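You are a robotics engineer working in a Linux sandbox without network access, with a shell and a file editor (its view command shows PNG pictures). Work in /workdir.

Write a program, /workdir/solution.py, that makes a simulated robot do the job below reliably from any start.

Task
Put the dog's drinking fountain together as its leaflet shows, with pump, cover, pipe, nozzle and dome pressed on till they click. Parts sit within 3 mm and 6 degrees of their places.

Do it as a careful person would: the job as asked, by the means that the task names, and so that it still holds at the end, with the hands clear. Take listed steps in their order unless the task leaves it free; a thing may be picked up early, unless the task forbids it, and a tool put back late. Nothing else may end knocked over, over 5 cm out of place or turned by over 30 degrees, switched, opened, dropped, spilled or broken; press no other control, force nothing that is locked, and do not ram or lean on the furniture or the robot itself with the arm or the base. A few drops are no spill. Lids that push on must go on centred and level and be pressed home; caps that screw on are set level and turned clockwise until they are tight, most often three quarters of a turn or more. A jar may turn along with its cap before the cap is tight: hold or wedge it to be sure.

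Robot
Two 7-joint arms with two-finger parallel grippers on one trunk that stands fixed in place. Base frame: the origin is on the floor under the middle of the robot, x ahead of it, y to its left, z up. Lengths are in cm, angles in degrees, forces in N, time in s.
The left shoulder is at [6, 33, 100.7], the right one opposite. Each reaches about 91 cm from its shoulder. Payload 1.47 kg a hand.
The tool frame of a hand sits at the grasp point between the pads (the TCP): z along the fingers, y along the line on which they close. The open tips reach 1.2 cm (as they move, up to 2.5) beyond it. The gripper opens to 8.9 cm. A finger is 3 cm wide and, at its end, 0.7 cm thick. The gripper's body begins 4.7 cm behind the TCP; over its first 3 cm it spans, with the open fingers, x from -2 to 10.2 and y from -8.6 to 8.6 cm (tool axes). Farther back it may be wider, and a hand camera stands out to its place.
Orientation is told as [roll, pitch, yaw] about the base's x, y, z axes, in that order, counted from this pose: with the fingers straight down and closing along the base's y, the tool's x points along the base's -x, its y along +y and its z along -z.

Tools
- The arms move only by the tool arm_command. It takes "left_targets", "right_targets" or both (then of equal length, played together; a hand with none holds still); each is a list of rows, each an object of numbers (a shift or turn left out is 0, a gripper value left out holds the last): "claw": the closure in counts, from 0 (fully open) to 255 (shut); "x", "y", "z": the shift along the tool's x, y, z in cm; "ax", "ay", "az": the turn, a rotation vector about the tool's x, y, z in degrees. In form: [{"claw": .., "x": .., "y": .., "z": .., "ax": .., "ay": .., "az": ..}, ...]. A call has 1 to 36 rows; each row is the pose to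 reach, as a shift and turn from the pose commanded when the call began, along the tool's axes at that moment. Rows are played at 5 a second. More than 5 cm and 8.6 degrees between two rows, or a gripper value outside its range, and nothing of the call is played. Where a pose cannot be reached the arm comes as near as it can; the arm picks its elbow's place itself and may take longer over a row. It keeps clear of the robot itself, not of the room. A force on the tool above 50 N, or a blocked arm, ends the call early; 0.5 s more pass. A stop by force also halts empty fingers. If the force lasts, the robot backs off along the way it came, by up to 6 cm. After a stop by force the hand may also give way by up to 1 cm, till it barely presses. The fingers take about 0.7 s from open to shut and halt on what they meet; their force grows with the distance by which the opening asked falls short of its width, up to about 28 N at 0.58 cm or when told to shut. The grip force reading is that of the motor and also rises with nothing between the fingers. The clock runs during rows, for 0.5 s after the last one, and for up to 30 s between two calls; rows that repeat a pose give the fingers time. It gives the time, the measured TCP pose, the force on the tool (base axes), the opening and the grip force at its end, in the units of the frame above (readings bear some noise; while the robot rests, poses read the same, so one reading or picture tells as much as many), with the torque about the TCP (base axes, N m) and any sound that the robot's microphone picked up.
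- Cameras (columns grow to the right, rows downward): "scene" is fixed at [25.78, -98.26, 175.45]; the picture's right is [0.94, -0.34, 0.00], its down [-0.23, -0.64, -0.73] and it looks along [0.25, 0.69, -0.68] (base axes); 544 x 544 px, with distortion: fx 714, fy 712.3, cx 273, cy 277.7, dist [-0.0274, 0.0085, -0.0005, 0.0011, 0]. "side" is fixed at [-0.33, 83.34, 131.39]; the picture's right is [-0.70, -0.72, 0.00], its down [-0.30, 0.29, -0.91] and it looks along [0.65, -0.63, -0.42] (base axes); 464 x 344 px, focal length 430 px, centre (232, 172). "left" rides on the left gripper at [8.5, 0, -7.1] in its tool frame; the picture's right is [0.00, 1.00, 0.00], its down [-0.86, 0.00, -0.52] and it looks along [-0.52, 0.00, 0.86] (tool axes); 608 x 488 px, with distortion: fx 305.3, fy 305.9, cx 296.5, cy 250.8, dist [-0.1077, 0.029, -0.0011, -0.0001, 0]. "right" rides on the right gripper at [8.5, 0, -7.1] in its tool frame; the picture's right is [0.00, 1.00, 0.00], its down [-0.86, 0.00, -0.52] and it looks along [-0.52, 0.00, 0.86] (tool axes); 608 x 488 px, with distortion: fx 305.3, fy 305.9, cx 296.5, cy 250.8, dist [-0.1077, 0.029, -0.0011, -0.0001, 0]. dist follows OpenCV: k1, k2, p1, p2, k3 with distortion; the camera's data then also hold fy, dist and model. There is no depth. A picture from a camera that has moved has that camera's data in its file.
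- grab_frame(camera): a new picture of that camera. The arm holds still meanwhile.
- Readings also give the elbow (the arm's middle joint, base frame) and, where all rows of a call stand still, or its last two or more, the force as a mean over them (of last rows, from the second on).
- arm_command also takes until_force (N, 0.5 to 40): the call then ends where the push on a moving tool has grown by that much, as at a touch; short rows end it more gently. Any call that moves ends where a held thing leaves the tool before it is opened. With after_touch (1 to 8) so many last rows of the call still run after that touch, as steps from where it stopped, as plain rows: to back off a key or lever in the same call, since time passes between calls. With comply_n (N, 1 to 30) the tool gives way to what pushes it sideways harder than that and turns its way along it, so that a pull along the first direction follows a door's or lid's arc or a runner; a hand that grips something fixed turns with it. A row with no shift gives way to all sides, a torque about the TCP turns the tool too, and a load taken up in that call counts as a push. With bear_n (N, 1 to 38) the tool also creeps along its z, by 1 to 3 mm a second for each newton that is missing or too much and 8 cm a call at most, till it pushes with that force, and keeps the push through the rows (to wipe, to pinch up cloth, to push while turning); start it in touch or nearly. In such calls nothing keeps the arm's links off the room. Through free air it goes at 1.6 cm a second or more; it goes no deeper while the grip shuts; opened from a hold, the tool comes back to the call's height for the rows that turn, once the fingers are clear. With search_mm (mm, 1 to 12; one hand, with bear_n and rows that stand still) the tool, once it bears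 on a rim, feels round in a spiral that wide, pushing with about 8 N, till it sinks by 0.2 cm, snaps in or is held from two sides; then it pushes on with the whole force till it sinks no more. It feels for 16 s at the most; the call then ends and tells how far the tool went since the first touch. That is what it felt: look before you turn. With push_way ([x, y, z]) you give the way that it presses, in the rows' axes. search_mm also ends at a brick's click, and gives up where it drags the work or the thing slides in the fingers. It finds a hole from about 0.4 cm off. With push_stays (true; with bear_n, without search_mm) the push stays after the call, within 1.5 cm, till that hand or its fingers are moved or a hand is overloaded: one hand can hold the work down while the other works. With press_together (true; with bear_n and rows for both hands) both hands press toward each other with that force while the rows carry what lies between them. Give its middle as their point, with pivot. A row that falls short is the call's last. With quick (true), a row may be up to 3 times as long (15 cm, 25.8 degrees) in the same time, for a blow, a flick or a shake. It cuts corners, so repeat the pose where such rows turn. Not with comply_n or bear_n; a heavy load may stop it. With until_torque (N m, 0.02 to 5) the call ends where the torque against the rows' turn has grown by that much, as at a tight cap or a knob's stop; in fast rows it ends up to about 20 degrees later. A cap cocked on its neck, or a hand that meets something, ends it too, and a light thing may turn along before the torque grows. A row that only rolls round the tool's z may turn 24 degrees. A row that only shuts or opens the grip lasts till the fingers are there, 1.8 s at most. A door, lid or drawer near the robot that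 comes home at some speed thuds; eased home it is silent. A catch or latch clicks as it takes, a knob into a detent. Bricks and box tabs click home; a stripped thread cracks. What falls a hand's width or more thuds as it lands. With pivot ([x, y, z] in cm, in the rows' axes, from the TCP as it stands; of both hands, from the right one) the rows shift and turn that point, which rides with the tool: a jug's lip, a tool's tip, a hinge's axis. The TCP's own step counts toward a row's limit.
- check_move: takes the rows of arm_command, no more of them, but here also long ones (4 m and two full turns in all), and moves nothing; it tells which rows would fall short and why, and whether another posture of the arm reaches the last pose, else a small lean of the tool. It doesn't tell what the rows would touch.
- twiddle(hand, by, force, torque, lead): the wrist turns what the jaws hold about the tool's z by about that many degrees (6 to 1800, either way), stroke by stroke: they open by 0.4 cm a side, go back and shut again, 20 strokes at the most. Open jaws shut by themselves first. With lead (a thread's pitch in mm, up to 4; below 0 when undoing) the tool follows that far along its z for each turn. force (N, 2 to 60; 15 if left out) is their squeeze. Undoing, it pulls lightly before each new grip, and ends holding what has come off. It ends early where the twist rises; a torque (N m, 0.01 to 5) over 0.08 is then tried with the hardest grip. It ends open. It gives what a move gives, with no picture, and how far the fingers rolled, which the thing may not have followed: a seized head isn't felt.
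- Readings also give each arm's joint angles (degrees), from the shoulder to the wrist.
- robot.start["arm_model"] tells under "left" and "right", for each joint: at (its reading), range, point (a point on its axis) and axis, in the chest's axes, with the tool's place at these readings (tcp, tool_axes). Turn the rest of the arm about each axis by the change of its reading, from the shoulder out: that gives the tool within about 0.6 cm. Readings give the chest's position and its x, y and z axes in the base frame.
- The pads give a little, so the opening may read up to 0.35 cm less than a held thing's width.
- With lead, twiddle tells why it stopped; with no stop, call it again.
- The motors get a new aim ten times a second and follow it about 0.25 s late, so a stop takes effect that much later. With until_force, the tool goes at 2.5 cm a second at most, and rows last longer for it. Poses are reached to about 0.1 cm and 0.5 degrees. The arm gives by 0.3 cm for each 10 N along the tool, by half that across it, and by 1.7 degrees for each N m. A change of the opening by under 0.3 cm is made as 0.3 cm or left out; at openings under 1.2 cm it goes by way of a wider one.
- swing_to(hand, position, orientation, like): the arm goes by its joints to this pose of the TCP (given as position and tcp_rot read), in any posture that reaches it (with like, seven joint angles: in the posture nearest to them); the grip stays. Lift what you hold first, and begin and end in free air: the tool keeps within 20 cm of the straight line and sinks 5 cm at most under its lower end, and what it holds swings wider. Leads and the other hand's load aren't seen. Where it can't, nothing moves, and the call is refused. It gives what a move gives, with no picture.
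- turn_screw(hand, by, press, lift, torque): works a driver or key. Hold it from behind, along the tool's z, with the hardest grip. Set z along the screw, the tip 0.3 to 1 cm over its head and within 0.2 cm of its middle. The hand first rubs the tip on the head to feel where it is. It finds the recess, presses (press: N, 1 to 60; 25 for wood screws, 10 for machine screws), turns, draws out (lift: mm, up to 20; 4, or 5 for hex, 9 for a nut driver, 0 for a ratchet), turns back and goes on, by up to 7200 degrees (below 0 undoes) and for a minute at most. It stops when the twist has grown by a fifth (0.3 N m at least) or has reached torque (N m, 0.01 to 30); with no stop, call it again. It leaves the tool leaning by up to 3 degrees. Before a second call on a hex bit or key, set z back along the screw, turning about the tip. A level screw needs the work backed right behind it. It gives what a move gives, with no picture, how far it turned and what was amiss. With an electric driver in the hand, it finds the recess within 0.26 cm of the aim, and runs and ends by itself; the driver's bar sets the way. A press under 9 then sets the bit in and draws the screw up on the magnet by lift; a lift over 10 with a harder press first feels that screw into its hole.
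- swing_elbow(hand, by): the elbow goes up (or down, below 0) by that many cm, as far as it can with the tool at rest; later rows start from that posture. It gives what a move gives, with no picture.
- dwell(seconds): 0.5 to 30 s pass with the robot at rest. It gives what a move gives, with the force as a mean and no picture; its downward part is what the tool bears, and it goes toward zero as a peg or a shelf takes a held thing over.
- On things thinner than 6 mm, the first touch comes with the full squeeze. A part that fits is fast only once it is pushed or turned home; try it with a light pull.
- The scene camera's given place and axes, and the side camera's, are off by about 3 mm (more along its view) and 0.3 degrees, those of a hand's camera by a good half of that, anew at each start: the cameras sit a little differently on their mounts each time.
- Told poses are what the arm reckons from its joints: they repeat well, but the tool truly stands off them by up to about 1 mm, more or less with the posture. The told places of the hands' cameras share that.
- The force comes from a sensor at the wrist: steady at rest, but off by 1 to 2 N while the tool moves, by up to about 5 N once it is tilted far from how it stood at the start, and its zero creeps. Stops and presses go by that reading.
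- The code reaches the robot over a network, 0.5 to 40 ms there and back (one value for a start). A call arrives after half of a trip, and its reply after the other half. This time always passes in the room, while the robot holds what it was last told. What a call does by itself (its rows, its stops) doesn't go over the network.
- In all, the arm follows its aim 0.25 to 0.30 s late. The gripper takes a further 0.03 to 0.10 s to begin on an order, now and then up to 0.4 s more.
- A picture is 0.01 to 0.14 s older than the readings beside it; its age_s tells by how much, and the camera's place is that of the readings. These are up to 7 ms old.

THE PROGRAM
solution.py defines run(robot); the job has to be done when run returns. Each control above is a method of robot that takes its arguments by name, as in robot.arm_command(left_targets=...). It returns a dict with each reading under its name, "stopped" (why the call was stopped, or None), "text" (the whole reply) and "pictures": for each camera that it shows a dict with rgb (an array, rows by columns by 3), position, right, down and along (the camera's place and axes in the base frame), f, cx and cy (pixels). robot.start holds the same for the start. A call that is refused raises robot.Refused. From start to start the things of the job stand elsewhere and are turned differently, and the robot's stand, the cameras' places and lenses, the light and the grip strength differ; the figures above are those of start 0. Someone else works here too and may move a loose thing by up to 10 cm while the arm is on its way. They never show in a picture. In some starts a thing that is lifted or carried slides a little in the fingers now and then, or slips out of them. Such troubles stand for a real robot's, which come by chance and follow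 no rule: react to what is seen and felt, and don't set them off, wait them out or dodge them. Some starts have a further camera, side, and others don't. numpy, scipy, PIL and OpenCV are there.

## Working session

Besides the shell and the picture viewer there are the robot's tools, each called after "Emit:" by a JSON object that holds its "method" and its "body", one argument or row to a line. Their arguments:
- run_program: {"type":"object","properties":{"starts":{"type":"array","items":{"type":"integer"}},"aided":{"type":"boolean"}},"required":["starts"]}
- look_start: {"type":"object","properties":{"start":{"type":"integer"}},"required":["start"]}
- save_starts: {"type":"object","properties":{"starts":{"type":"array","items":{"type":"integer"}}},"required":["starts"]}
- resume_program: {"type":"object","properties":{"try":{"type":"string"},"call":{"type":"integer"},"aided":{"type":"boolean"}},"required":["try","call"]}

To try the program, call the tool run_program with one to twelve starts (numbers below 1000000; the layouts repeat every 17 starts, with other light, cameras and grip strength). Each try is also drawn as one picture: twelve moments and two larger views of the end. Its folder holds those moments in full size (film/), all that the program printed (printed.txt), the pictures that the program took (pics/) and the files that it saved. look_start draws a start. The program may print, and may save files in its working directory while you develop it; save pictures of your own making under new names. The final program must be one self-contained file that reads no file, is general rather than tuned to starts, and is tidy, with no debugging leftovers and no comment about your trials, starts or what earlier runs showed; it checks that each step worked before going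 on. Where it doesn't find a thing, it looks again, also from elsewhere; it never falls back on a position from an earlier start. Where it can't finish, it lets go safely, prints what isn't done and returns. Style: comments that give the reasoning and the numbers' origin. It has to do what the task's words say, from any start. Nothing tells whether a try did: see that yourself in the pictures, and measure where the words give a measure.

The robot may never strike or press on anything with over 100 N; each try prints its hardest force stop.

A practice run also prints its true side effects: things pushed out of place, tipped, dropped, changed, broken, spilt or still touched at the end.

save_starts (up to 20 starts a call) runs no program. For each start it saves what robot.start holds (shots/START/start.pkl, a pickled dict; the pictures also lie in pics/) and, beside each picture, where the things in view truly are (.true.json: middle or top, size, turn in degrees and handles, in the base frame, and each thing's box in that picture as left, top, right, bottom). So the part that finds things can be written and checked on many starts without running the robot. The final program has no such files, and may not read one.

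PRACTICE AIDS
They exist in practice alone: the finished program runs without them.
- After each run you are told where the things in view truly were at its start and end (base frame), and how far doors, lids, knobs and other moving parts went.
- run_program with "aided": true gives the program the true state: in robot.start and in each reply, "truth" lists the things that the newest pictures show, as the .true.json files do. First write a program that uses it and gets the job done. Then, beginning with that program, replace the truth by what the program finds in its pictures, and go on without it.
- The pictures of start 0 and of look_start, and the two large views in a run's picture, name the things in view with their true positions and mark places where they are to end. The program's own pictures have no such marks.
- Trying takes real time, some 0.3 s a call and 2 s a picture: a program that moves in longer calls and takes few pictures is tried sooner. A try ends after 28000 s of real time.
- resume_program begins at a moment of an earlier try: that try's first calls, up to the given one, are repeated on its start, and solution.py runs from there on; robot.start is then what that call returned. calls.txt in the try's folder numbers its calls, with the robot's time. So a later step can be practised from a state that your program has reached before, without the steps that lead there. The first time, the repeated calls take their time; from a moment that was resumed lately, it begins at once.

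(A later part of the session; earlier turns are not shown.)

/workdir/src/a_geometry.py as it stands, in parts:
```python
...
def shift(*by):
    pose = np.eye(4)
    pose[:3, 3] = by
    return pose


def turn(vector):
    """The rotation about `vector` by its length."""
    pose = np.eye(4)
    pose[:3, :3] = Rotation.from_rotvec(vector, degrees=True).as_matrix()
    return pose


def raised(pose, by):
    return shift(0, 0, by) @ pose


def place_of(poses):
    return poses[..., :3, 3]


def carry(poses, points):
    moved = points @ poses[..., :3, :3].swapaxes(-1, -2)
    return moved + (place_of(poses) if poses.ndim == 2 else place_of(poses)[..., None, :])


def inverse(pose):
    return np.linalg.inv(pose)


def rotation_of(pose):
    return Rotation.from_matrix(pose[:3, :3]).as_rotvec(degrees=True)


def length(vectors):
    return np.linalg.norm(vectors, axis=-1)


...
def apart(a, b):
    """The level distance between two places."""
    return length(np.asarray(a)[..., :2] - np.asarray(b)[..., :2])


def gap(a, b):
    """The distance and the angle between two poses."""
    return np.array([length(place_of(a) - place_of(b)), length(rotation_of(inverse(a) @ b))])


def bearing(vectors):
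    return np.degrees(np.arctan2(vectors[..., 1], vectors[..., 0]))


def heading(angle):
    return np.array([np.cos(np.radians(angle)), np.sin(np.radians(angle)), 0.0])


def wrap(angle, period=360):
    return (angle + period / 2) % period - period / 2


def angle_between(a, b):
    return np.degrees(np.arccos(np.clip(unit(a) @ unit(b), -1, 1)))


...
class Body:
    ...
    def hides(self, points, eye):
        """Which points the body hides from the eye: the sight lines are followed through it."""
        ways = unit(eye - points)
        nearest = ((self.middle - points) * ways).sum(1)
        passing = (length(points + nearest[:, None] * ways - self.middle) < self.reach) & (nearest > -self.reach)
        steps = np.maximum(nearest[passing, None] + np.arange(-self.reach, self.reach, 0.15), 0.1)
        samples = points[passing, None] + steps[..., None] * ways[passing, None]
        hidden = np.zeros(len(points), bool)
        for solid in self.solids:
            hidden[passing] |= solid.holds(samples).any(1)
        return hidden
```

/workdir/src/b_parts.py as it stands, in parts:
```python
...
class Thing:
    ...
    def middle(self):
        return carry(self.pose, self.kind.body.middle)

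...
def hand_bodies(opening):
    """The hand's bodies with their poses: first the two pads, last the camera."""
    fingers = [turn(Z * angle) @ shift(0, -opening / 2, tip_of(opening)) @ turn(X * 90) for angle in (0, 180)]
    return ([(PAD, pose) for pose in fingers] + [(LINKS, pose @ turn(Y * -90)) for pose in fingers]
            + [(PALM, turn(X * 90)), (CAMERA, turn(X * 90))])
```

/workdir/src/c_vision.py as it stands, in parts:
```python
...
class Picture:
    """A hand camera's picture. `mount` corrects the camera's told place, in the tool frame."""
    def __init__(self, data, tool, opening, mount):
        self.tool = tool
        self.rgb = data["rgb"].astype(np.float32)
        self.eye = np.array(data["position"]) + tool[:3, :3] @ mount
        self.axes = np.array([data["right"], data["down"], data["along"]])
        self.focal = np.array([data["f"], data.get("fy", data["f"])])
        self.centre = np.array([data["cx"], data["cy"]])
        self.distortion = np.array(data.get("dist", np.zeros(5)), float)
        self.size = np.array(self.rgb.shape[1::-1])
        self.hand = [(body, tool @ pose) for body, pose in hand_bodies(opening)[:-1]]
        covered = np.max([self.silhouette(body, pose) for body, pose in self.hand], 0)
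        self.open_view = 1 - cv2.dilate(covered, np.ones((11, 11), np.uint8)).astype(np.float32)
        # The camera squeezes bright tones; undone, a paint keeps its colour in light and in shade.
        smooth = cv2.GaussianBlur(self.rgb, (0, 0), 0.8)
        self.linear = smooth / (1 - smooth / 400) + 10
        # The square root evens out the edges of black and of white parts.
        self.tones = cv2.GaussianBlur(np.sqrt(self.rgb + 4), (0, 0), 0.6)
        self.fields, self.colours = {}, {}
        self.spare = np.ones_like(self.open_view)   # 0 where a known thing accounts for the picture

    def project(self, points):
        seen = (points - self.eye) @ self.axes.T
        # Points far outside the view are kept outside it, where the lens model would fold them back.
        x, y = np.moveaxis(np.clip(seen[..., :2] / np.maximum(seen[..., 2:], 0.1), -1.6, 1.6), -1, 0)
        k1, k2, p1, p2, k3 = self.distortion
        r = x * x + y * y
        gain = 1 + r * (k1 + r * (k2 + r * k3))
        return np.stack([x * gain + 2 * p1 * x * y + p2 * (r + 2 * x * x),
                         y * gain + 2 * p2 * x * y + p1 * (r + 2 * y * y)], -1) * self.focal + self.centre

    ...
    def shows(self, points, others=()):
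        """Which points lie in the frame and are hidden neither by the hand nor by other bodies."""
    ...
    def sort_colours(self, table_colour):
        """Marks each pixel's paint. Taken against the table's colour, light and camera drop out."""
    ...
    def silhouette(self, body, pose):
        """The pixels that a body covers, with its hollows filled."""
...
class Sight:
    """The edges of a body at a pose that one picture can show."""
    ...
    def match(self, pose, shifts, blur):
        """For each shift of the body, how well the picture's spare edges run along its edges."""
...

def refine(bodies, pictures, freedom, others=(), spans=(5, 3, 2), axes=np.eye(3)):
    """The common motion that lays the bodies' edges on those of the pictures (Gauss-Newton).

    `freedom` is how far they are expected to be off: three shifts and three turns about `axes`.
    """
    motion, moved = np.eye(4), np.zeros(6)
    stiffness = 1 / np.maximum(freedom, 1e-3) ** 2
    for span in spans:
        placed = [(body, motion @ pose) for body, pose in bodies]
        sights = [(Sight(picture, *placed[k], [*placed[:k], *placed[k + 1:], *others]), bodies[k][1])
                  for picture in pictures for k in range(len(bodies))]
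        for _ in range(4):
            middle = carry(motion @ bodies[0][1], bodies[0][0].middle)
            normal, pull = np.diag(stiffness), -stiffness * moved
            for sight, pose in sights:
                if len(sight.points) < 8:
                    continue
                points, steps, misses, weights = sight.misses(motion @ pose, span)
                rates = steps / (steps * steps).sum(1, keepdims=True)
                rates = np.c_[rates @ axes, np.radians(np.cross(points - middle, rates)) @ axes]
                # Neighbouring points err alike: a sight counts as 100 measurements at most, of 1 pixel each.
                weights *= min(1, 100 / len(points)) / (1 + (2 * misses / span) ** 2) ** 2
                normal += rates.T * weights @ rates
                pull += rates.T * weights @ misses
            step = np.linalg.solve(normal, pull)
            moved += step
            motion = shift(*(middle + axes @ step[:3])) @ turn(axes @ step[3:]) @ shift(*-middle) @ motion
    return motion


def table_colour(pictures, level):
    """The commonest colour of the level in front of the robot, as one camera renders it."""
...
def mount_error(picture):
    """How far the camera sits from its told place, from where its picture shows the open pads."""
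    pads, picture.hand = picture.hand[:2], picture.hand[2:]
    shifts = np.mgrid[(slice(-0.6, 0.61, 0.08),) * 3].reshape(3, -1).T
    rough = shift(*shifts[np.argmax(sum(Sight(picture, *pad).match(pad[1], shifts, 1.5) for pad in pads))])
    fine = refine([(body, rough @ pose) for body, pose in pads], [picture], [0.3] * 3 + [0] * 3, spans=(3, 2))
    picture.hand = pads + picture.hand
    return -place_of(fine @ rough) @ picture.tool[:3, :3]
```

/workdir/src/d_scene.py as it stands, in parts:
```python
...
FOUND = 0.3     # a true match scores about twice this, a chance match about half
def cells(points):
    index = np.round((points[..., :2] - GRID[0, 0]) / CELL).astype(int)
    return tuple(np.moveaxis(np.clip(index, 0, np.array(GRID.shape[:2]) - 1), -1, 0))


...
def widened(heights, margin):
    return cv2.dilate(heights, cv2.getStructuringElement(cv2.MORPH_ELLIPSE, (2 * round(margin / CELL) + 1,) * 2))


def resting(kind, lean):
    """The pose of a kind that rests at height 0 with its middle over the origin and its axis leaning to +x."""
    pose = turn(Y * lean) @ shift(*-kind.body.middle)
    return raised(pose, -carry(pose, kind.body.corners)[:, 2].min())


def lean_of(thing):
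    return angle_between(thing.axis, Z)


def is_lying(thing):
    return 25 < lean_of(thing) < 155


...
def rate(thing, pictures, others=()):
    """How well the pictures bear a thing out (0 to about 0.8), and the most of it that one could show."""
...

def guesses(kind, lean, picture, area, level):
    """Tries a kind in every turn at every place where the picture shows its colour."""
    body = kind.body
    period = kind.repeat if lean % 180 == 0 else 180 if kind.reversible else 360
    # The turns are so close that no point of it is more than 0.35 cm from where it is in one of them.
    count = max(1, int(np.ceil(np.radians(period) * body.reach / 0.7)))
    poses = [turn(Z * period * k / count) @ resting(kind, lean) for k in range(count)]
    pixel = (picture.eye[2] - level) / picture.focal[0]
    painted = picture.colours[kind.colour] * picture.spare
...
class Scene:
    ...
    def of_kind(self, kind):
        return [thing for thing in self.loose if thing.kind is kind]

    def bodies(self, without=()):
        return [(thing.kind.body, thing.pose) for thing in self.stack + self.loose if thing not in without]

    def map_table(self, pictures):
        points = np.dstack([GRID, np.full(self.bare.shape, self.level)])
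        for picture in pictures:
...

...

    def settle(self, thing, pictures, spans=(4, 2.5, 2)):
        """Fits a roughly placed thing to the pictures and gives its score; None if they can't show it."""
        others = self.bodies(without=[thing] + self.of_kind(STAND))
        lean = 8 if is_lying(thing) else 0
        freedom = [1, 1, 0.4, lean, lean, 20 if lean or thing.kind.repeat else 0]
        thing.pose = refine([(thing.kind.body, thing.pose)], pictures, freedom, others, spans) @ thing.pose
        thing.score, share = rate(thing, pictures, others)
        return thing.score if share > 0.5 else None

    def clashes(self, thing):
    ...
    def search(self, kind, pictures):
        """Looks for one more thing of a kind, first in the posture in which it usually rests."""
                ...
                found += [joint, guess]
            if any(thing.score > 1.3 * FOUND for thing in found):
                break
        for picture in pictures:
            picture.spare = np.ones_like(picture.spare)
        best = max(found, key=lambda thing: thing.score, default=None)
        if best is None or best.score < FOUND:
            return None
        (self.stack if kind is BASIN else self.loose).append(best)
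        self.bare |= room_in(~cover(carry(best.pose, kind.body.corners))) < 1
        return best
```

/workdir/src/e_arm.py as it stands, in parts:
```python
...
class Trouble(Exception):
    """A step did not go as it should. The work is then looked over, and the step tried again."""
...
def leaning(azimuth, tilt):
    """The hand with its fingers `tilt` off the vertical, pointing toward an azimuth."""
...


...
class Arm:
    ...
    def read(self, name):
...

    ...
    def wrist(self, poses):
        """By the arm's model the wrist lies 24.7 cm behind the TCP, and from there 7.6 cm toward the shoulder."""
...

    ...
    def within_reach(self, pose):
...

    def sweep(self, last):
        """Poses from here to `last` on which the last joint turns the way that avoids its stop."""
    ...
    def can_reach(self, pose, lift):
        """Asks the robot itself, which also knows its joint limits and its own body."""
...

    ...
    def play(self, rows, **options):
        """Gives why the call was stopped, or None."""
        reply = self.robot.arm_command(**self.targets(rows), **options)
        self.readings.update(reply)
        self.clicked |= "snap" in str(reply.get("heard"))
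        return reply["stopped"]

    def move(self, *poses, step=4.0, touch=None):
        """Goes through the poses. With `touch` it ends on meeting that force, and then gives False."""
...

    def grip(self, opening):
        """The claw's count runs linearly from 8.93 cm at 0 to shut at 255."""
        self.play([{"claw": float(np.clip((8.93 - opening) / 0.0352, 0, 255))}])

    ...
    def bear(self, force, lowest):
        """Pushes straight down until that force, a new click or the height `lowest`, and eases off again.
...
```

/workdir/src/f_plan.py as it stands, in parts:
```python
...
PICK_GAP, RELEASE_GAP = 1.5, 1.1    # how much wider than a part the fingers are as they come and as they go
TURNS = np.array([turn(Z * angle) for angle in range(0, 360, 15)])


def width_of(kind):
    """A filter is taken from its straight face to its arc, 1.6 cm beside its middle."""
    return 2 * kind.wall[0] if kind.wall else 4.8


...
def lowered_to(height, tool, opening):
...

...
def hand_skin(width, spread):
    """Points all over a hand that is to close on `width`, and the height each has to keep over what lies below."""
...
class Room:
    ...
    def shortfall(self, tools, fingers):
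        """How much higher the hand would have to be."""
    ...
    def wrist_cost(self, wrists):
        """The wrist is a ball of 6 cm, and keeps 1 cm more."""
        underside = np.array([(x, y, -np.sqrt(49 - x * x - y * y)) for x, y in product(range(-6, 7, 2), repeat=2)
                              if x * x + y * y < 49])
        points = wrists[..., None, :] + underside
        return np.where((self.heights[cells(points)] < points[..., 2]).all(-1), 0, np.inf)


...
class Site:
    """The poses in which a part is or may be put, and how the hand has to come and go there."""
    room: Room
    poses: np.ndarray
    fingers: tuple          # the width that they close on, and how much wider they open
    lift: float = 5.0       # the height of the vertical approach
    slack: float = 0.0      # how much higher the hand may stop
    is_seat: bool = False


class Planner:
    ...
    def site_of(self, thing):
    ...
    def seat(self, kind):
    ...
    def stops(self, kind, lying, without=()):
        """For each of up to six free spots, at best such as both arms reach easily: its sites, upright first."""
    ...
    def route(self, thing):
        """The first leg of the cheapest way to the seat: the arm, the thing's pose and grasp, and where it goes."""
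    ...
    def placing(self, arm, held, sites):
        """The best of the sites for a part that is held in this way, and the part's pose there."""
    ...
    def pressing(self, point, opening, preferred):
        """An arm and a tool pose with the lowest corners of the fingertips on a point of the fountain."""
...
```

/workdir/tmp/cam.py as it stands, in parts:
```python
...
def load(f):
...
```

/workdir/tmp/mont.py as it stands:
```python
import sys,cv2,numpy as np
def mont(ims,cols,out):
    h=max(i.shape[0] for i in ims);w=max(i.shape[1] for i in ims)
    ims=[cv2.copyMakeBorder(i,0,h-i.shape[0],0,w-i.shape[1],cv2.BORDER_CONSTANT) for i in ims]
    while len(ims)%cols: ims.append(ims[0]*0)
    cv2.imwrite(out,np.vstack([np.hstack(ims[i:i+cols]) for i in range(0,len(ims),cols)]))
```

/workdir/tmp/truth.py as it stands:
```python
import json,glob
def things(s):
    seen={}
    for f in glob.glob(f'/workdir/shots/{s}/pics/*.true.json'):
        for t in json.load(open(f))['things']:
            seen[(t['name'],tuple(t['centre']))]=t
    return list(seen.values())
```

View /workdir/start0/pics/000_scene.png

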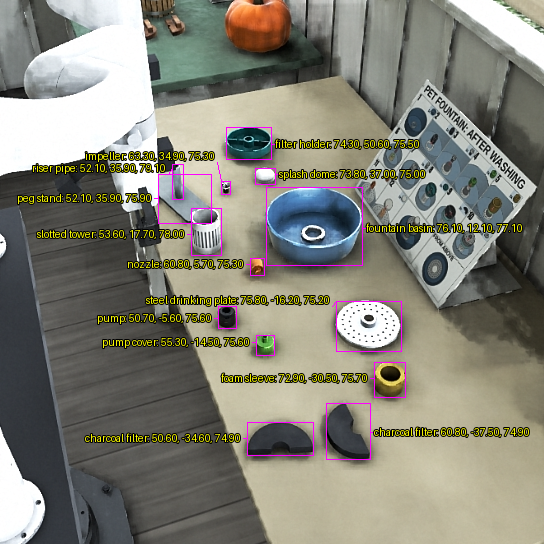

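```bash
cd /workdir; python3 - <<'E'
import re
def sub(f,a,b,n=1):
    s=open(f).read(); assert s.count(a)>=1,(f,a); open(f,'w').write(s.replace(a,b) if n==0 else s.replace(a,b,n))

sub('src/a_geometry.py','''def bearing(vectors):''','''def nearest(poses, pose):
    return poses[np.abs(poses - pose).sum((1, 2)).argmin()]


def lattice(span, step, *axes):
    """Shifts of up to `span` along the given axes."""
    steps = np.arange(-round(span / step), round(span / step) + 1) * step
    return np.array(list(product(steps, repeat=len(axes)))) @ np.array(axes)


def bearing(vectors):''')
sub('src/a_geometry.py','''        nearest = ((self.middle - points) * ways).sum(1)
        passing = (length(points + nearest[:, None] * ways - self.middle) < self.reach) & (nearest > -self.reach)
        steps = np.maximum(nearest[passing, None] +''','''        abreast = ((self.middle - points) * ways).sum(1)
        passing = (length(points + abreast[:, None] * ways - self.middle) < self.reach) & (abreast > -self.reach)
        steps = np.maximum(abreast[passing, None] +''')

sub('src/c_vision.py','''        self.hand = [(body, tool @ pose) for body, pose in hand_bodies(opening)[:-1]]
        covered = np.max([self.silhouette(body, pose) for body, pose in self.hand], 0)
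        self.open_view = 1 - cv2.dilate(covered, np.ones((11, 11), np.uint8)).astype(np.float32)
''','''        self.hand, self.open_view = [], np.ones(self.size[::-1], np.float32)
        for body, pose in hand_bodies(opening)[:-1]:
            self.add_to_hand(body, tool @ pose)
''')
sub('src/c_vision.py','''    def project(self, points):''','''    def add_to_hand(self, body, pose):
        self.hand.append((body, pose))
        self.open_view *= 1 - cv2.dilate(self.silhouette(body, pose), np.ones((11, 11), np.uint8))

    def project(self, points):''')
sub('src/c_vision.py','''def refine(bodies,''','''def align(bodies, pictures, shifts, others=(), blur=1.5):
    """The one among many shifts that lays the bodies' edges best on those of the pictures."""
    sights = [(Sight(picture, *bodies[k], [*bodies[:k], *bodies[k + 1:], *others]), bodies[k][1])
              for picture in pictures for k in range(len(bodies))]
    scores = sum(sight.match(pose, shifts, blur) * len(sight.points) for sight, pose in sights)
    return shift(*shifts[np.argmax(scores - 1e-6 * length(shifts))])


def refine(bodies,''')
sub('src/c_vision.py','''    shifts = np.mgrid[(slice(-0.6, 0.61, 0.08),) * 3].reshape(3, -1).T
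    rough = shift(*shifts[np.argmax(sum(Sight(picture, *pad).match(pad[1], shifts, 1.5) for pad in pads))])
''','''    rough = align(pads, [picture], lattice(0.6, 0.08, X, Y, Z))
''')

sub('src/d_scene.py','''    def settle(self, thing, pictures, spans=(4, 2.5, 2)):
        """Fits a roughly placed thing to the pictures and gives its score; None if they can't show it."""
        others = self.bodies(without=[thing] + self.of_kind(STAND))
        lean = 8 if is_lying(thing) else 0
        freedom = [1, 1, 0.4, lean, lean, 20 if lean or thing.kind.repeat else 0]
        thing.pose = refine([(thing.kind.body, thing.pose)], pictures, freedom, others, spans) @ thing.pose
        thing.score, share = rate(thing, pictures, others)
        return thing.score if share > 0.5 else None
''','''    def settle(self, thing, pictures, height=0.4):
        """Fits a roughly placed thing to the pictures and gives its score; None if they can't show it."""
        others = self.bodies(without=[thing] + self.of_kind(STAND))
        lean = 8 if is_lying(thing) else 0
        freedom = [1, 1, height, lean, lean, 20 if lean or thing.kind.repeat else 0]
        thing.pose = refine([(thing.kind.body, thing.pose)], pictures, freedom, others, (4, 2.5, 2)) @ thing.pose
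        thing.score, share = rate(thing, pictures, others)
        return thing.score if share > 0.5 else None

    def rested(self, thing):
        """A thing's pose when it is let down on what lies under it: one picture tells its height poorly."""
        points = carry(thing.pose, thing.kind.body.corners)
        foot = points[:, 2].min()
        floors = self.heights([other for other in self.stack + self.of_kind(STAND) if other is not thing])
        under = np.maximum(floors[cells(points[points[:, 2] < foot + 0.3])], self.level)
        under = under[np.abs(under - foot) < 1.5]
        return raised(thing.pose, np.median(under) - foot if len(under) else 0)

    def confirm(self, thing, picture, closely=False):
        """Fits a known thing to a new picture. False if that shows that the thing isn't there."""
        kind, first, trials = thing.kind, thing.pose, []
        poses = [first]
        if closely and is_lying(thing):
            # From afar the two ends of a small thing look alike, and so do its ways of leaning.
            spot = shift(*thing.middle[:2], carry(first, kind.body.corners)[:, 2].min())
            poses += [spot @ turn(Z * (bearing(thing.axis) + half)) @ resting(kind, lean)
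                      for half in (0, 180)[:2 - kind.reversible] for lean in (65, *kind.leans)]
        for thing.pose in poses:
            pose = self.rested(thing)
            others = self.bodies(without=[thing] + self.of_kind(STAND))
            thing.pose = align([(kind.body, pose)], [picture], lattice(1.0, 0.12, X, Y), others) @ pose
            if is_lying(thing):
                self.settle(thing, [picture], height=0.2)
            thing.pose = self.rested(thing)
            trials.append((self.settle(thing, [picture], height=0), thing.pose))
        score, pose = max(trials, key=lambda trial: trial[0] or 0)
        thing.pose = pose if score and score > FOUND else first
        return score is None or score > FOUND

    def locate_stack(self, pictures):
        """Fits the fountain to the pictures as one body. False if they don't show it."""
        basin = self.stack[0]
        for span, step, blur in ((1.0, 0.12, 1.5), (12, 0.3, 3.0)):
            motion = align([(BASIN.body, basin.pose)], pictures, lattice(span, step, X, Y), self.bodies([basin]), blur)
            motion = refine([(BASIN.body, motion @ basin.pose)], pictures, [0.5, 0.5, 0, 0, 0, 0],
                            [(thing.kind.body, motion @ thing.pose) for thing in self.stack[1:]]) @ motion
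            basin.score, share = rate(Thing(BASIN, motion @ basin.pose), pictures,
                                      [(thing.kind.body, motion @ thing.pose) for thing in self.stack[1:]])
            if basin.score > FOUND:
                break
        else:
            return False
        # The next part goes on the last ones, so they have the last word. The holder may have turned.
        guides = [thing for thing in self.stack if thing.kind is PIPE or thing in self.stack[-2:]]
        guides = guides[len(guides) > 1 and guides[0] is basin:]
        motion = refine([(thing.kind.body, motion @ thing.pose) for thing in guides], pictures,
                        [0.1, 0.1, 0, 0, 0, 5 * any(thing.kind is HOLDER for thing in guides)],
                        [(thing.kind.body, motion @ thing.pose) for thing in self.stack if thing not in guides]) @ motion
        for thing in self.stack:
            thing.pose = motion @ thing.pose
        return True
''')
sub('src/d_scene.py','''def guesses(kind,''','''def hold_in(picture, load):
    """The part in the fingers as a picture shows it, with its pose in the tool frame."""
    body, tool = load.kind.body, picture.tool
    pose = tool @ load.pose
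    # Its distance is known better from how it was taken than from its size in the picture.
    kept = Thing(load.kind, refine([(body, pose)], [picture], [0.1, 0.1, 0, 1.5, 1, 1], axes=picture.axes.T) @ pose)
    kept.score = rate(kept, [picture])[0]
    # But it may have slid between the pads, or swung about them.
    tip = tool @ shift(0, 0, 1.7)
    for angle in range(-24, 25, 8):
        slid = tip @ turn(Y * angle) @ inverse(tip) @ pose
        slid = align([(body, slid)], [picture], lattice(1.0, 0.08, tool[:3, 0], tool[:3, 2])) @ slid
        slid = Thing(load.kind, refine([(body, slid)], [picture], [0.2, 0.05, 0.2, 1, 5, 1], axes=tool[:3, :3]) @ slid)
        slid.score = rate(slid, [picture])[0] - 0.06
        kept = max(kept, slid, key=lambda thing: thing.score)
    return Thing(load.kind, inverse(tool) @ kept.pose, kept.score)


def guesses(kind,''')
sub('src/d_scene.py','''        (self.stack if kind is BASIN else self.loose).append(best)
''','''        best.pose = self.rested(best)
        self.settle(best, pictures, height=0)
        (self.stack if kind is BASIN else self.loose).append(best)
''')

sub('src/e_arm.py','''        self.clicked |= "snap" in str(reply.get("heard"))
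        return reply["stopped"]''','''        self.clicked |= "snap" in str(reply.get("heard"))
        if "left the tool" in str(reply["stopped"]):
            self.load = None
        return reply["stopped"]''')
sub('src/e_arm.py','''    def grip(self, opening):''','''    def lower(self, pose):
        """Comes down on a pose from above, as steeply as the reach allows. False if it met something."""
        lifts = np.arange(0, self.pose[2, 3] - pose[2, 3] + 0.01, 1.5)[:0:-1]
        return self.move(*(self.within_reach(raised(pose, lift)) for lift in lifts), pose, touch=5)

    def sink(self, pose):
        """Feels its way down at 1.5 cm/s, at which the arm's lag adds only a few newtons to a touch."""
        return self.move(pose, step=0.3, touch=3)

    def grip(self, opening):''')

sub('src/f_plan.py','''        underside = np.array([(x, y, -np.sqrt(49 - x * x - y * y)) for x, y in product(range(-6, 7, 2), repeat=2)
                              if x * x + y * y < 49])
        points = wrists[..., None, :] + underside
''','''        points = wrists[..., None, :] + WRIST
''')
sub('src/f_plan.py','''        """The wrist is a ball of 6 cm, and keeps 1 cm more."""
''','')
sub('src/f_plan.py','''

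def width_of(kind):''','''# The underside of the wrist, a ball of 6 cm, with 1 cm to spare.
WRIST = np.array([(x, y, -np.sqrt(49 - x * x - y * y)) for x, y, _ in lattice(6, 2, X, Y) if x * x + y * y < 49])


def width_of(kind):''')
E
cat > src/g_job.py <<'E'


# ---------------------------------------------------------------------------------------------
# The job.
# ---------------------------------------------------------------------------------------------

USUAL_LEVEL = 74.0      # a table's usual height: a first guess, until the fingertips have felt it
# Large and coloured things are sought first; what they account for can't be mistaken for a small one.
SOUGHT = (BASIN, HOLDER, PLATE, STAND, FILTER, FILTER, TOWER, PIPE, FOAM, DOME, COVER, NOZZLE, PUMP, IMPELLER)
# Where a part is tried next if it has come down on a rim. The chamfers catch it from about 0.15 cm off.
HOPS = [0 * X] + [radius * heading(angle) for radius, count in ((0.2, 4), (0.4, 8))
                  for angle in np.arange(count) * 360 / count]
ATTEMPTS = 10


class Job:
    def __init__(self, robot):
        self.readings = dict(robot.start)
        self.arms = [Arm(robot, side, self.readings) for side in ("left", "right")]
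        self.arm = self.arms[0]     # the one at work; the other is parked
        self.scene = Scene(USUAL_LEVEL)
        self.planner = Planner(self.arms, self.scene)
        self.last_seen = {}         # for each kind, where one went missing

    # Getting about.

    def use(self, arm):
        for other in self.arms:
            if other is not arm and gap(other.pose, other.home)[0] > 2:
                self.travel(other, other.home)
        self.arm = arm

    def travel(self, arm, goal, opening=None):
        """Takes a hand to above a pose, keeping 3 cm beside and 1.5 cm over all that stands on the way.

        An empty hand also stays above the tallest part, in case that has been moved. A full one goes
        low, so that a part that slips has not far to fall.
        """
        scene = self.scene
        floor = scene.level + (2.5 if arm.load else STAND_TOP + PIPE.body.height)
        heights = widened(np.maximum(scene.heights(scene.stack + scene.loose, with_foreign=True), floor), 3) + 1.5
        skin = [hand_skin(round(width), 0)[0] for width in (arm.opening, opening or 0)]
        skin = np.concatenate(skin + [carry(load.pose, load.kind.body.corners) for load in [arm.load] if load])
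        way = np.array(arm.sweep(goal))
        for _ in range(2):
            points = np.concatenate([carry(way, skin), arm.wrist(way)[:, None] + WRIST], 1)
            needed = way[:, 2, 3] + np.maximum((heights[cells(points)] - points[..., 2]).max(1), 0)
            needed = ndimage.maximum_filter1d(needed, 3)
            way[:, 2, 3] = np.minimum(np.maximum.accumulate(needed), np.maximum.accumulate(needed[::-1])[::-1])
            way = np.array([arm.within_reach(pose) for pose in way])
        if opening is not None and abs(opening - arm.opening) > 0.3:
            arm.move(way[0])
            arm.grip(opening)
        arm.move(*way)

    def reachable(self, arm, tool, lift):
        self.use(arm)
        if arm.can_reach(tool, lift):
            return True
        self.planner.failed.append((arm, tool))
        return False

    # Looking.

    def look(self):
        """A picture from where the hand is, by which the hold on the part in it is brought up to date."""
        arm = self.arm
        picture = arm.picture()
        if arm.load:
            arm.load = hold_in(picture, arm.load)
            if arm.load.score < FOUND / 2:
                raise Trouble("it is not in the fingers as it was taken")
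            picture.add_to_hand(arm.load.kind.body, picture.tool @ arm.load.pose)
        return picture

    def view(self, x, y, height):
        """A picture from above a place. The camera looks a little ahead, past the open fingers."""
        self.use(self.arms[int(y < 0)])
        eye = shift(x, y, self.scene.level + height) @ leaning(0, 39)
        self.travel(self.arm, eye @ shift(*-CAMERA_PLACE), WIDEST)
        return self.look()

    def survey(self):
        """From 42 cm up, three pictures a side show all of the table that the arms reach, twice over."""
        scene, pictures = self.scene, []
        for arm in self.arms:
            own = [self.view(54, arm.sign * y, 42) for y in (52, 30, 8)]
            arm.mount = np.median([mount_error(picture) for picture in own], 0)
            arm.table_colour = table_colour(own, scene.level)
            for picture in own:
                picture.eye += picture.tool[:3, :3] @ arm.mount
                picture.sort_colours(arm.table_colour)
            pictures += own
        scene.map_table(pictures)
        for kind in SOUGHT:
            scene.search(kind, pictures)
        self.take_stock()
        if not scene.stack:
            raise Trouble("the basin is nowhere to be seen")
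        spot = next(self.planner.stops(PUMP, lying=False))[0].poses[0]
        scene.level += self.feel(place_of(spot), opening=0, span=2.5, force=0)
        for thing in scene.stack + scene.loose:
            thing.pose = scene.rested(thing)

    def missing(self):
        kinds = list(SOUGHT)
        for thing in self.scene.stack + self.scene.loose:
            kinds.remove(thing.kind)
        return kinds

    def take_stock(self):
        """Looks for all that is missing from closer by: where it was last, and then all over the table."""
        spots = [self.last_seen[kind][:2] + offset for kind in self.missing() if kind in self.last_seen
                 for offset in ((-4, 0), (-8, 9), (-8, -9), (5, 0))]
        spots += [(x, y) for y in (50, 30, 10, -10, -30, -50) for x in (50, 68)]
        pictures = []
        for x, y in spots:
            if not self.missing():
                return
            pictures = pictures[-1:] + [self.view(np.clip(x, 46, 74), y, 27)]
            self.scene.map_table(pictures[-1:])
            for kind in self.missing():
                self.scene.search(kind, pictures)
        self.scene.refuted.clear()

    def review(self, picture, place, target=None):
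        """Checks the things round a place: those that could have been moved into the hand's way there."""
        scene, gone = self.scene, []
        for thing in [thing for thing in scene.loose if apart(thing.middle, place) < 20 + thing.kind.body.radius]:
            if not scene.confirm(thing, picture, closely=thing is target):
                gone.append(thing)
        for thing in gone:
            scene.loose.remove(thing)
            self.last_seen[thing.kind] = thing.middle
        for thing in gone:
            if not scene.search(thing.kind, [picture]):
                scene.refuted.append(thing)
        if gone:
            raise Trouble(f"the {gone[0].kind.name} is no longer where it was")

    # Handling.

    def pick(self, thing):
        """Takes a part up, and gives the site that it is to go to."""
        kind, planner = thing.kind, self.planner
        for _ in range(8):
            arm, pose, grasp, onward = planner.route(thing)
            if self.reachable(arm, pose @ grasp, LIFT):
                break
        else:
            raise Trouble("no arm reaches it")
        self.travel(arm, pose @ grasp, WIDEST)
        # It is looked at from above, and again with the fingertips just over it.
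        for stage in ("above", "close"):
            self.review(self.look(), thing.middle, thing)
            site = planner.site_of(thing)
            pose = nearest(site.poses, pose)
            tool = pose @ grasp
            if angle_between(tool[:3, 2], arm.pose[:3, 2]) > 8 or site.room.shortfall(tool, site.fingers) > 0.3:
                raise Trouble("it has to be taken in another way")
            if stage == "above":
                arm.grip(sum(site.fingers))
                top = carry(thing.pose, kind.body.corners)[:, 2].max()
                tool = lowered_to(top + 1, tool, sum(site.fingers))
            if not arm.lower(tool):
                raise Trouble("the hand met something on its way down")
        # The foam is only dented: squeezed oval it would jam on the pump.
        arm.grip(width_of(kind) - 0.25 if kind is FOAM else 0)
        self.scene.loose.remove(thing)
        self.last_seen[kind] = thing.middle
        if not -0.9 < arm.opening - width_of(kind) < 0.4:
            arm.grip(sum(site.fingers))
            raise Trouble("the fingers did not close on it as they should")
        shown = thing.pose if kind.repeat and not is_lying(thing) else pose
        arm.load = Thing(kind, inverse(raised(tool, arm.pose[2, 3] - tool[2, 3])) @ shown)
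        arm.move(raised(arm.pose, LIFT), step=1.5)
        return onward

    def place_for(self, sites):
        """The best site and pose for the part in the hand that the arm agrees to."""
        arm = self.arm
        for _ in range(8):
            site, pose = self.planner.placing(arm, arm.load.pose, sites)
            if self.reachable(arm, pose @ inverse(arm.load.pose), site.lift):
                return site, pose
        raise Trouble("the arm does not reach its place")

    def release(self):
        arm = self.arm
        arm.grip(width_of(arm.load.kind) + RELEASE_GAP)
        arm.load = None
        arm.move(arm.within_reach(raised(arm.pose, 4)), step=1.5)

    def set_down(self, sites):
        """Puts the part in the hand on the table."""
        arm = self.arm
        _, pose = self.place_for(sites)
        self.travel(arm, pose @ inverse(arm.load.pose))
        self.review(self.look(), place_of(pose))
        tool = pose @ inverse(arm.load.pose)
        if not arm.lower(raised(tool, 0.8)):
            raise Trouble("something is in the way on the table")
        arm.sink(raised(tool, -0.5))
        self.scene.loose.insert(0, Thing(arm.load.kind, pose))
        self.release()

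    def fit(self):
        """Puts the part in the hand on the fountain."""
        arm, scene, kind = self.arm, self.scene, self.arm.load.kind
        site, pose = self.place_for([self.planner.seat(kind)])
        tool = raised(pose @ inverse(arm.load.pose), site.lift)
        # The part hides its seat from the camera, so the first look is from beside it.
        self.travel(arm, shift(*-heading(bearing(tool[:3, 0])) * (kind.body.radius + 2)) @ tool)
        pictures = []
        for lift in (site.lift, kind.entry + 1.2):
            pictures.append(self.look())
            if not scene.locate_stack(pictures):
                raise Trouble("the fountain is not to be seen")
            site = self.planner.seat(kind)
            pose = nearest(site.poses, pose)
            tool = pose @ inverse(arm.load.pose)
            stop = max(0, site.room.shortfall(tool, site.fingers))
            if stop > kind.drop + 0.4:
                raise Trouble("as it is held now, the hand has no room")
            if lift == site.lift:
                self.travel(arm, raised(tool, lift))
                if not arm.lower(raised(tool, kind.entry + 1.2)):
                    raise Trouble("it met something above its place")
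        for other in self.arms:
            other.clicked = False
        for hop in HOPS:
            aim = shift(*hop) @ tool
            arm.move(raised(aim, kind.entry + 0.5))
            if not arm.sink(raised(aim, stop - 0.1)):
                arm.bear(6, aim[2, 3] + stop)
            if not arm.load:
                raise Trouble("it left the fingers")
            if arm.pose[2, 3] - tool[2, 3] < max(stop + 0.25, kind.entry - 0.5, 0.7 * kind.entry):
                scene.stack.append(Thing(kind, pose))
                return self.release()
            arm.move(raised(arm.pose, 0.4))
        raise Trouble("it does not go in")

    def feel(self, point, opening, span, force):
        """Sets the fingertips on a point and presses; gives how much higher than thought it is."""
        for _ in range(8):
            arm, tool = self.planner.pressing(point, opening, self.arm)
            if self.reachable(arm, tool, 3):
                break
        self.travel(arm, raised(tool, span), opening)
        if arm.lower(raised(tool, span)) and not arm.sink(raised(tool, -span)) and force:
            arm.bear(force, tool[2, 3] - span)
        height = arm.pose[2, 3] - tool[2, 3]
        arm.move(raised(arm.pose, 1.5))
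        return height

    def press(self):
        """Presses the part that was put on last home, and makes sure of its height."""
        thing = self.scene.stack[-1]
        kind = thing.kind
        opening, point = kind.face
        # Push fits take up to 45 N; the robot itself stops at 50.
        force = 46 if kind.clicks and not any(arm.clicked for arm in self.arms) else 5
        height = self.feel(carry(thing.pose, point), opening, span=kind.entry / 2 + 0.3, force=force)
        if abs(height) > 0.3:
            self.scene.stack.pop()
            self.last_seen[kind] = thing.middle
            raise Trouble(f"its top is {height:+.1f} cm off")
        if kind.clicks and not any(arm.clicked for arm in self.arms):
            raise Trouble("it has not clicked")

    def empty_hand(self):
        arm = self.arm
        if arm.load and arm.opening < width_of(arm.load.kind) - 1:
            arm.load = None
        if arm.load:
            self.set_down([site for sites in self.planner.stops(arm.load.kind, lying=True) for site in sites])

    def assemble(self, step):
        """One step of the leaflet, tried until it is done."""
        kind, scene = ORDER[step], self.scene
        for _ in range(ATTEMPTS):
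            try:
                self.empty_hand()
                while len(scene.stack) < step + 2:
                    self.take_stock()
                    if not scene.of_kind(kind):
                        raise Trouble("it is nowhere to be seen")
                    site = self.pick(scene.of_kind(kind)[0])
                    self.fit() if site.is_seat else self.set_down([site])
                return self.press()
            except Trouble as trouble:
                print(f"The {kind.name}: {trouble}.")
                if len(scene.stack) < step + 2 and not scene.of_kind(kind) and kind not in self.last_seen:
                    self.last_seen[kind] = place_of(self.arm.pose)
        raise Trouble(f"the {kind.name} could not be fitted")


def run(robot):
    job = Job(robot)
    try:
        job.survey()
        for step in range(len(ORDER)):
            job.assemble(step)
        print("The fountain is put together.")
    except Trouble as trouble:
        print(f"Not done: {trouble}.")
    job.use(None)
E
python3 - <<'E'
s=open('/workdir/src/f_plan.py').read()
s=s.replace("TURNS = np.array","LIFT = 5.0                          # the straight way up from the table: enough to draw the pipe off its peg\nTURNS = np.array",1).replace("lift: float = 5.0       #","lift: float = LIFT      #")
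open('/workdir/src/f_plan.py','w').write(s)
E
cat > src/0_head.py <<'E'
"""Puts the dog's drinking fountain together as its leaflet shows."""
E
cat > build.sh <<'E'
#!/bin/sh
cd /workdir
cat src/0_head.py src/[a-y]_*.py > solution.py
[ "$1" = dev ] && cat tmp/z_dev.py >> solution.py
python3 -m py_compile solution.py
E
chmod +x build.sh
cat > tmp/z_dev.py <<'E'


# ---- dev hooks
import pickle, time, traceback
np.set_printoptions(precision=2, suppress=True, linewidth=200)
NAME={'fountain basin':BASIN,'peg stand':STAND,'pump':PUMP,'impeller':IMPELLER,'pump cover':COVER,'foam sleeve':FOAM,'riser pipe':PIPE,'slotted tower':TOWER,'filter holder':HOLDER,'charcoal filter':FILTER,'steel drinking plate':PLATE,'nozzle':NOZZLE,'splash dome':DOME}
DEV=dict(n=0,log=[],job=None,truth=[])
def err(th):
    c=[t for t in DEV['truth'] if NAME.get(t['name']) is th.kind]
    if not c: return '?'
    m=th.middle if th.kind is not STAND else carry(th.pose,np.array([0,0,1.9]))
    t=min(c,key=lambda t:length(np.array(t['centre'])-m)); ax=turn(Z*t['yaw'])@turn(Y*t['tilt'])
    return f"e{m-t['centre']} a{angle_between(ax[:3,2],th.axis):.1f}"+(f" y{wrap(bearing(th.pose[:3,0])-t['yaw'],180):.1f}" if th.kind.repeat>=180 else '')
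def show(p): return f"{place_of(p)} tilt{angle_between(p[:3,2],-Z):.0f} az{bearing(p[:3,0]):.0f}"
def hook(owner,name,after):
    f=owner[name] if isinstance(owner,dict) else getattr(owner,name)
    def g(*a,**k):
        t0=time.process_time(); r=f(*a,**k); s=after(r,*a,**k); dt=time.process_time()-t0
        if s: print(s+(f' cpu{dt:.0f}' if dt>2 else ''))
        return r
    owner.__setitem__(name,g) if isinstance(owner,dict) else setattr(owner,name,g)
def _pic(r,arm):
    DEV['n']+=1; DEV['truth']=arm.readings.get('truth') or []; j=DEV['job']; pk=lambda ts:[(t.kind.name,t.pose.copy()) for t in ts]
    DEV['log'].append(dict(n=DEV['n'],side=arm.side,tool=arm.pose,w=arm.opening,mount=arm.mount,tab=arm.table_colour,level=j.scene.level,stack=pk(j.scene.stack),loose=pk(j.scene.loose),load=pk([arm.load] if arm.load else []),truth=DEV['truth']))
    DEV['tool']=arm.pose
    return f" pic{DEV['n']} {arm.side} t{arm.readings['t']:.0f} {show(arm.pose)} w{arm.opening}"
hook(Arm,'picture',_pic)
def _play(r,arm,rows,**k):
    o=arm.readings; h=o.pop('heard',None)
    if h or (r and 'as much as' not in r): return f"  !! t{o['t']:.0f} {arm.side} heard={h} stopped={r} {show(arm.pose)} w{arm.opening}"
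hook(Arm,'play',_play)
hook(Arm,'nudge',lambda r,arm,s:f"     nudge {place_of(arm.pose)} F{arm.read('ft_force')}")
hook(Arm,'sink',lambda r,arm,p:f"   sink free={r} off{place_of(arm.pose)-place_of(p)}")
hook(Arm,'lower',lambda r,arm,p:f"   lower free={r} off{place_of(arm.pose)-place_of(p)} q{arm.read('joint angles').round()}")
hook(Arm,'grip',lambda r,arm,w:f"   grip {w:.1f} -> {arm.opening} {arm.read('grip_force')}N F{arm.read('ft_force')}" if arm.read('grip_force')>2 and arm.opening>.5 else None)
hook(Arm,'can_reach',lambda r,arm,p,l:None if r else f"  !! cannot reach {arm.side} {show(p)}")
hook(Scene,'search',lambda r,sc,k,p:f"  search {k.name}: "+(f"{r.score:.2f} {r.middle} lean{lean_of(r):.0f} {err(r)}" if r else 'none'))
hook(Scene,'confirm',lambda r,sc,t,p,closely=False:f"  confirm {t.kind.name} {r} {t.score:.2f} {t.middle} lean{lean_of(t):.0f} {err(t)}" if closely or not r else None)
hook(Scene,'locate_stack',lambda r,sc,p:f"  stack {r} {sc.stack[0].score:.2f} {sc.stack[0].middle} {err(sc.stack[0])} top {err(sc.stack[-1])}")
hook(globals(),'hold_in',lambda r,p,l:f"  hold {r.score:.2f} d{place_of(r.pose)-place_of(l.pose)} r{rotation_of(r.pose@inverse(l.pose))} {err(Thing(r.kind,p.tool@r.pose))}")
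hook(Planner,'route',lambda r,pl,t:f"ROUTE {t.kind.name} {r[0].side} {show(r[1]@r[2])} -> {'seat' if r[3].is_seat else place_of(r[3].poses[0])}")
hook(Job,'feel',lambda r,j,p,opening,span,force:f"  FEEL {r:.2f} clicked={[a.clicked for a in j.arms]} t{j.readings['t']:.0f}")
_init=Job.__init__
def _i(s,r): _init(s,r); DEV['job']=s
Job.__init__=_i
_run=run
def run(robot):
    t0=time.time()
    try: _run(robot)
    except Exception: print(traceback.format_exc())
    print('real',round(time.time()-t0),'cpu',round(time.process_time()),'mounts',[a.mount for a in DEV['job'].arms],'level',DEV['job'].scene.level)
    pickle.dump(DEV['log'],open('log.pkl','wb'))
E
./build.sh dev; python3 tmp/t8.py 1 7
```

```text
1 27  basi 0.71; hold 0.64; plat 0.65; stan 0.54; filt 0.65; filt 0.61; towe 0.72; pipe 0.54; slee 0.69; dome 0.72; cove 0.65; nozz 0.63; pump 0.67; impe 0.30;
7 24  basi 0.71; hold 0.68; plat 0.68; stan 0.53; filt 0.64; filt 0.57; towe 0.72; pipe 0.61; slee 0.68; dome 0.71; cove 0.63; nozz 0.59 e1.0 a49; pump 0.67; impe 0.50; FALSE impeller 0.40 111 [ 42. -24.]
```

Emit:
{"method": "run_program", "body": {
  "starts": [8],
  "aided": true
}}

```text
start 8: the program ran to its end; ended at 150 s after 62 calls; force stops 0; side effects: none; picture: runs/011_start8/film.png
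truly, at the start (base frame, cm): fountain basin middle [66.2, -1.7, 77.1], turned -87.0 degrees; impeller middle [69.2, 24.8, 75.3], turned 173.0 degrees; foam sleeve middle [62.4, -45.8, 75.7], turned 160.0 degrees; slotted tower middle [52.4, 47.2, 78.0], turned -71.0 degrees; filter holder middle [67.3, 43.5, 75.5], turned -134.0 degrees; charcoal filter middle [49.7, -10.2, 74.9], turned -88.0 degrees; charcoal filter middle [48.0, -27.5, 74.9], turned -101.0 degrees; steel drinking plate middle [75.1, -32.7, 75.2], turned 162.0 degrees; pump middle [55.8, -28.1, 75.6], turned 176.0 degrees; pump cover middle [78.9, -18.4, 75.6], turned -28.0 degrees; riser pipe middle [52.0, 24.9, 79.1], turned -97.0 degrees; nozzle middle [48.0, 2.2, 75.3], turned -121.0 degrees; splash dome middle [72.6, 18.2, 75.0], turned 89.0 degrees; peg stand middle [52.0, 24.9, 75.9], turned -97.0 degrees
truly, at the end (base frame, cm): fountain basin middle [66.2, -1.7, 77.1], turned -87.0 degrees; impeller middle [69.2, 24.8, 75.3], turned 173.0 degrees; foam sleeve middle [62.4, -45.8, 75.7], turned 160.0 degrees; slotted tower middle [52.4, 47.2, 78.0], turned -71.0 degrees; filter holder middle [67.3, 43.5, 75.5], turned -134.0 degrees; charcoal filter middle [49.7, -10.2, 74.9], turned -88.0 degrees; charcoal filter middle [48.0, -27.5, 74.9], turned -101.0 degrees; steel drinking plate middle [75.1, -32.7, 75.2], turned 162.0 degrees; pump middle [66.2, -1.7, 76.2], turned -157.0 degrees; pump cover middle [78.9, -18.4, 75.6], turned -28.0 degrees; riser pipe middle [52.0, 24.9, 79.1], turned -97.0 degrees; nozzle middle [48.0, 2.2, 75.3], turned -121.0 degrees; splash dome middle [72.6, 18.2, 75.0], turned 89.0 degrees
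lse] t75
ROUTE pump right [ 55.77 -28.    77.87] tilt0 az-0 -> seat
 pic7 right t81 [ 55.81 -27.94  87.32] tilt0 az0 w8.88
  confirm pump True 0.70 [ 55.69 -28.04  75.68] lean0 e[-0.11  0.06  0.08] a0.0
   lower free=True off[-0.05 -0.02  0.07] q[-25.  22.  32. 120. -18.  42.  18.]
 pic8 right t87 [ 55.64 -28.06  80.6 ] tilt0 az0 w4.87
  confirm pump True 0.59 [ 55.69 -28.06  75.68] lean0 e[-0.11  0.04  0.08] a0.0
   lower free=True off[ 0.11  0.01 -0.06] q[-24.  26.  30. 121. -21.  37.  20.]
   grip 0.0 -> 3.39 28.1N F[0.1 0.6 0.3]
 pic9 right t94 [62.98 -3.62 85.49] tilt0 az30 w3.39
  hold 0.52 d[-0.22  0.03  0.32] r[-0.44 -1.2  -0.01] e[-0.26 -0.14 -0.24] a2.4
  stack True 0.48 [66.14 -1.72 77.23] e[-0.06 -0.02  0.13] a0.0 top e[-0.06 -0.02  0.13] a0.0
   lower free=True off[-0.08  0.02 -0.04] q[  8.  55.  33.  67. -29.  63.  10.]
 pic10 right t99 [66.18 -1.63 80.87] tilt2 az30 w3.39
  hold 0.52 d[0.03 0.01 0.01] r[-0.05  0.36 -0.  ] e[-0.3  -0.07 -0.28] a0.4
  stack True 0.39 [66.04 -1.75 77.23] e[-0.16 -0.05  0.13] a0.0 top e[-0.16 -0.05  0.13] a0.0
   sink free=False off[ 0.03 -0.03  0.61]
     nudge [65.97 -1.79 78.85] F[-0.2 -0.1 -0.3]
     nudge [65.94 -1.79 78.57] F[ 2.  -0.1 -0.1]
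     nudge [65.94 -1.79 78.57] F[ 2.4 -0.4 -0.1]
   lower free=True off[-0.01  0.04 -0.01] q[ 10.  56.  30.  65. -27.  66.  10.]
   sink free=False off[-0.01  0.06  0.91]
     nudge [65.98 -1.72 80.47] F[1.1 0.5 4.4]
     nudge [66.01 -1.7  80.47] F[-0.8 -0.8 10.5]
     nudge [65.99 -1.71 80.46] F[ 0.1 -0.1 14.8]
     nudge [65.97 -1.7  80.46] F[-0.7 -1.2 20.5]
  !! t118 right heard=snap stopped=None [65.98 -1.73 80.37] tilt2 az30 w1.4
     nudge [65.98 -1.73 80.37] F[ 0.9  0.8 23.3]
     nudge [65.93 -1.78 80.37] F[-0.4  0.6  1. ]
  FEEL 0.00 clicked=[False, True] t120
The impeller: there is no way to bring it to its place.
The impeller: there is no way to bring it to its place.
The impeller: there is no way to bring it to its place.
The impeller: there is no way to bring it to its place.
The impeller: there is no way to bring it to its place.
The impeller: there is no way to bring it to its place.
The impeller: there is no way to bring it to its place.
The impeller: there is no way to bring it to its place.
The impeller: there is no way to bring it to its place.
The impeller: there is no way to bring it to its place.
Not done: the impeller could not be fitted.
real 545 cpu 77 mounts [array([-0.14, -0.32,  0.12]), array([-0.13,  0.07,  0.17])] level 74.08025373976557
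```

```bash
cd /workdir; head -32 runs/011_start8/printed.txt; ls runs/011_start8 runs/011_start8/pics | head -30
cat >> tmp/dev.py <<'E'
KINDS={k.name:k for k in NAME.values()}
def replay(run):
    "list of (picture, scene, load, truth) for a dev run"
    L=pickle.load(open(f'/workdir/runs/{run}/log.pkl','rb')); F=[f for f in sorted(glob.glob(f'/workdir/runs/{run}/pics/*.png')) if not os.path.basename(f).startswith('000')]
    assert len(F)==len(L),(len(F),len(L))
    def get(n):
        d=L[n-1]; e=next(x for x in L[n-1:] if x['side']==d['side'] and x['tab'] is not None) if any(x['side']==d['side'] and x['tab'] is not None for x in L[n-1:]) else [x for x in L if x['side']==d['side']][-1]
        p=Picture(cam.load(F[n-1]),d['tool'],d['w'],e['mount'])
        if e['tab'] is not None: p.sort_colours(e['tab'])
        sc=Scene(d['level']); mk=lambda l:[Thing(KINDS[k],q.copy()) for k,q in l]; sc.stack,sc.loose=mk(d['stack']),mk(d['loose'])
        return p,sc,(mk(d['load']) or [None])[0],d['truth']
    return get
E
```

```text
 pic1 left t15 [ 51.83  52.04 105.45] tilt39 az0 w8.88
 pic2 left t18 [ 51.81  29.92 105.05] tilt39 az0 w8.88
 pic3 left t20 [ 51.82   8.06 105.1 ] tilt39 az-0 w8.88
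 pic4 right t28 [ 51.82 -52.09 105.77] tilt39 az0 w8.88
 pic5 right t30 [ 51.83 -29.95 105.41] tilt39 az-0 w8.88
 pic6 right t33 [ 51.94  -8.06 105.16] tilt39 az-0 w8.88
  search basin: 0.69 [66.12 -1.75 77.15] lean0 e[-0.08 -0.05  0.05] a0.0 cpu3
  search filter holder: 0.63 [67.34 43.57 75.5 ] lean0 e[ 0.04  0.07 -0.  ] a0.0 y0.3 cpu2
  search steel plate: 0.63 [ 74.9  -32.62  75.2 ] lean0 e[-0.2   0.08 -0.  ] a0.0
  search peg stand: 0.54 [52.07 24.97 75.9 ] lean0 ? cpu5
  search charcoal filter: 0.58 [ 47.92 -27.52  74.85] lean0 e[-0.08 -0.02 -0.05] a0.0 y-0.5 cpu4
  search charcoal filter: 0.53 [ 49.69 -10.12  74.85] lean0 e[-0.01  0.08 -0.05] a0.0 y-0.1 cpu4
  search slotted tower: 0.68 [52.46 47.25 78.  ] lean0 e[ 0.06  0.05 -0.  ] a0.0 cpu2
  search riser pipe: 0.55 [52.01 24.81 79.1 ] lean0 e[ 0.01 -0.09 -0.  ] a0.0 cpu2
  search foam sleeve: 0.67 [ 62.35 -45.67  75.7 ] lean0 e[-0.05  0.13  0.  ] a0.0
  search dome: 0.75 [72.75 18.25 75.  ] lean0 e[0.15 0.05 0.  ] a0.0
  search pump cover: 0.51 [ 78.73 -18.36  75.6 ] lean0 e[-0.17  0.04 -0.  ] a0.0
  search nozzle: 0.67 [47.93  2.24 75.31] lean91 e[-0.07  0.04  0.01] a1.7
  search pump: 0.71 [ 55.77 -28.    75.6 ] lean0 e[-0.03  0.1   0.  ] a0.0
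  search impeller: -0.01 [99.65 29.13 75.05] lean79 e[30.45  4.33 -0.25] a79.1 cpu13
   lower free=True off[-0.06  0.02 -0.05] q[-15.  32.  34. 112. -25.  44.  18.]
   sink free=False off[ 0.01 -0.03  2.58]
  FEEL 0.08 clicked=[False, False] t75
ROUTE pump right [ 55.77 -28.    77.87] tilt0 az-0 -> seat
 pic7 right t81 [ 55.81 -27.94  87.32] tilt0 az0 w8.88
  confirm pump True 0.70 [ 55.69 -28.04  75.68] lean0 e[-0.11  0.06  0.08] a0.0
   lower free=True off[-0.05 -0.02  0.07] q[-25.  22.  32. 120. -18.  42.  18.]
 pic8 right t87 [ 55.64 -28.06  80.6 ] tilt0 az0 w4.87
  confirm pump True 0.59 [ 55.69 -28.06  75.68] lean0 e[-0.11  0.04  0.08] a0.0
   lower free=True off[ 0.11  0.01 -0.06] q[-24.  26.  30. 121. -21.  37.  20.]
   grip 0.0 -> 3.39 28.1N F[0.1 0.6 0.3]
 pic9 right t94 [62.98 -3.62 85.49] tilt0 az30 w3.39
runs/011_start8:
calls.txt
film
film.png
log.pkl
pics
printed.txt
solution.py

runs/011_start8/pics:
000_left.json
000_left.png
000_right.json
000_right.png
000_scene.json
000_scene.png
000_side.json
000_side.png
007_left.json
007_left.png
009_left.json
009_left.png
012_left.json
012_left.png
016_right.json
016_right.png
018_right.json
018_right.png
021_right.json
021_right.png
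```

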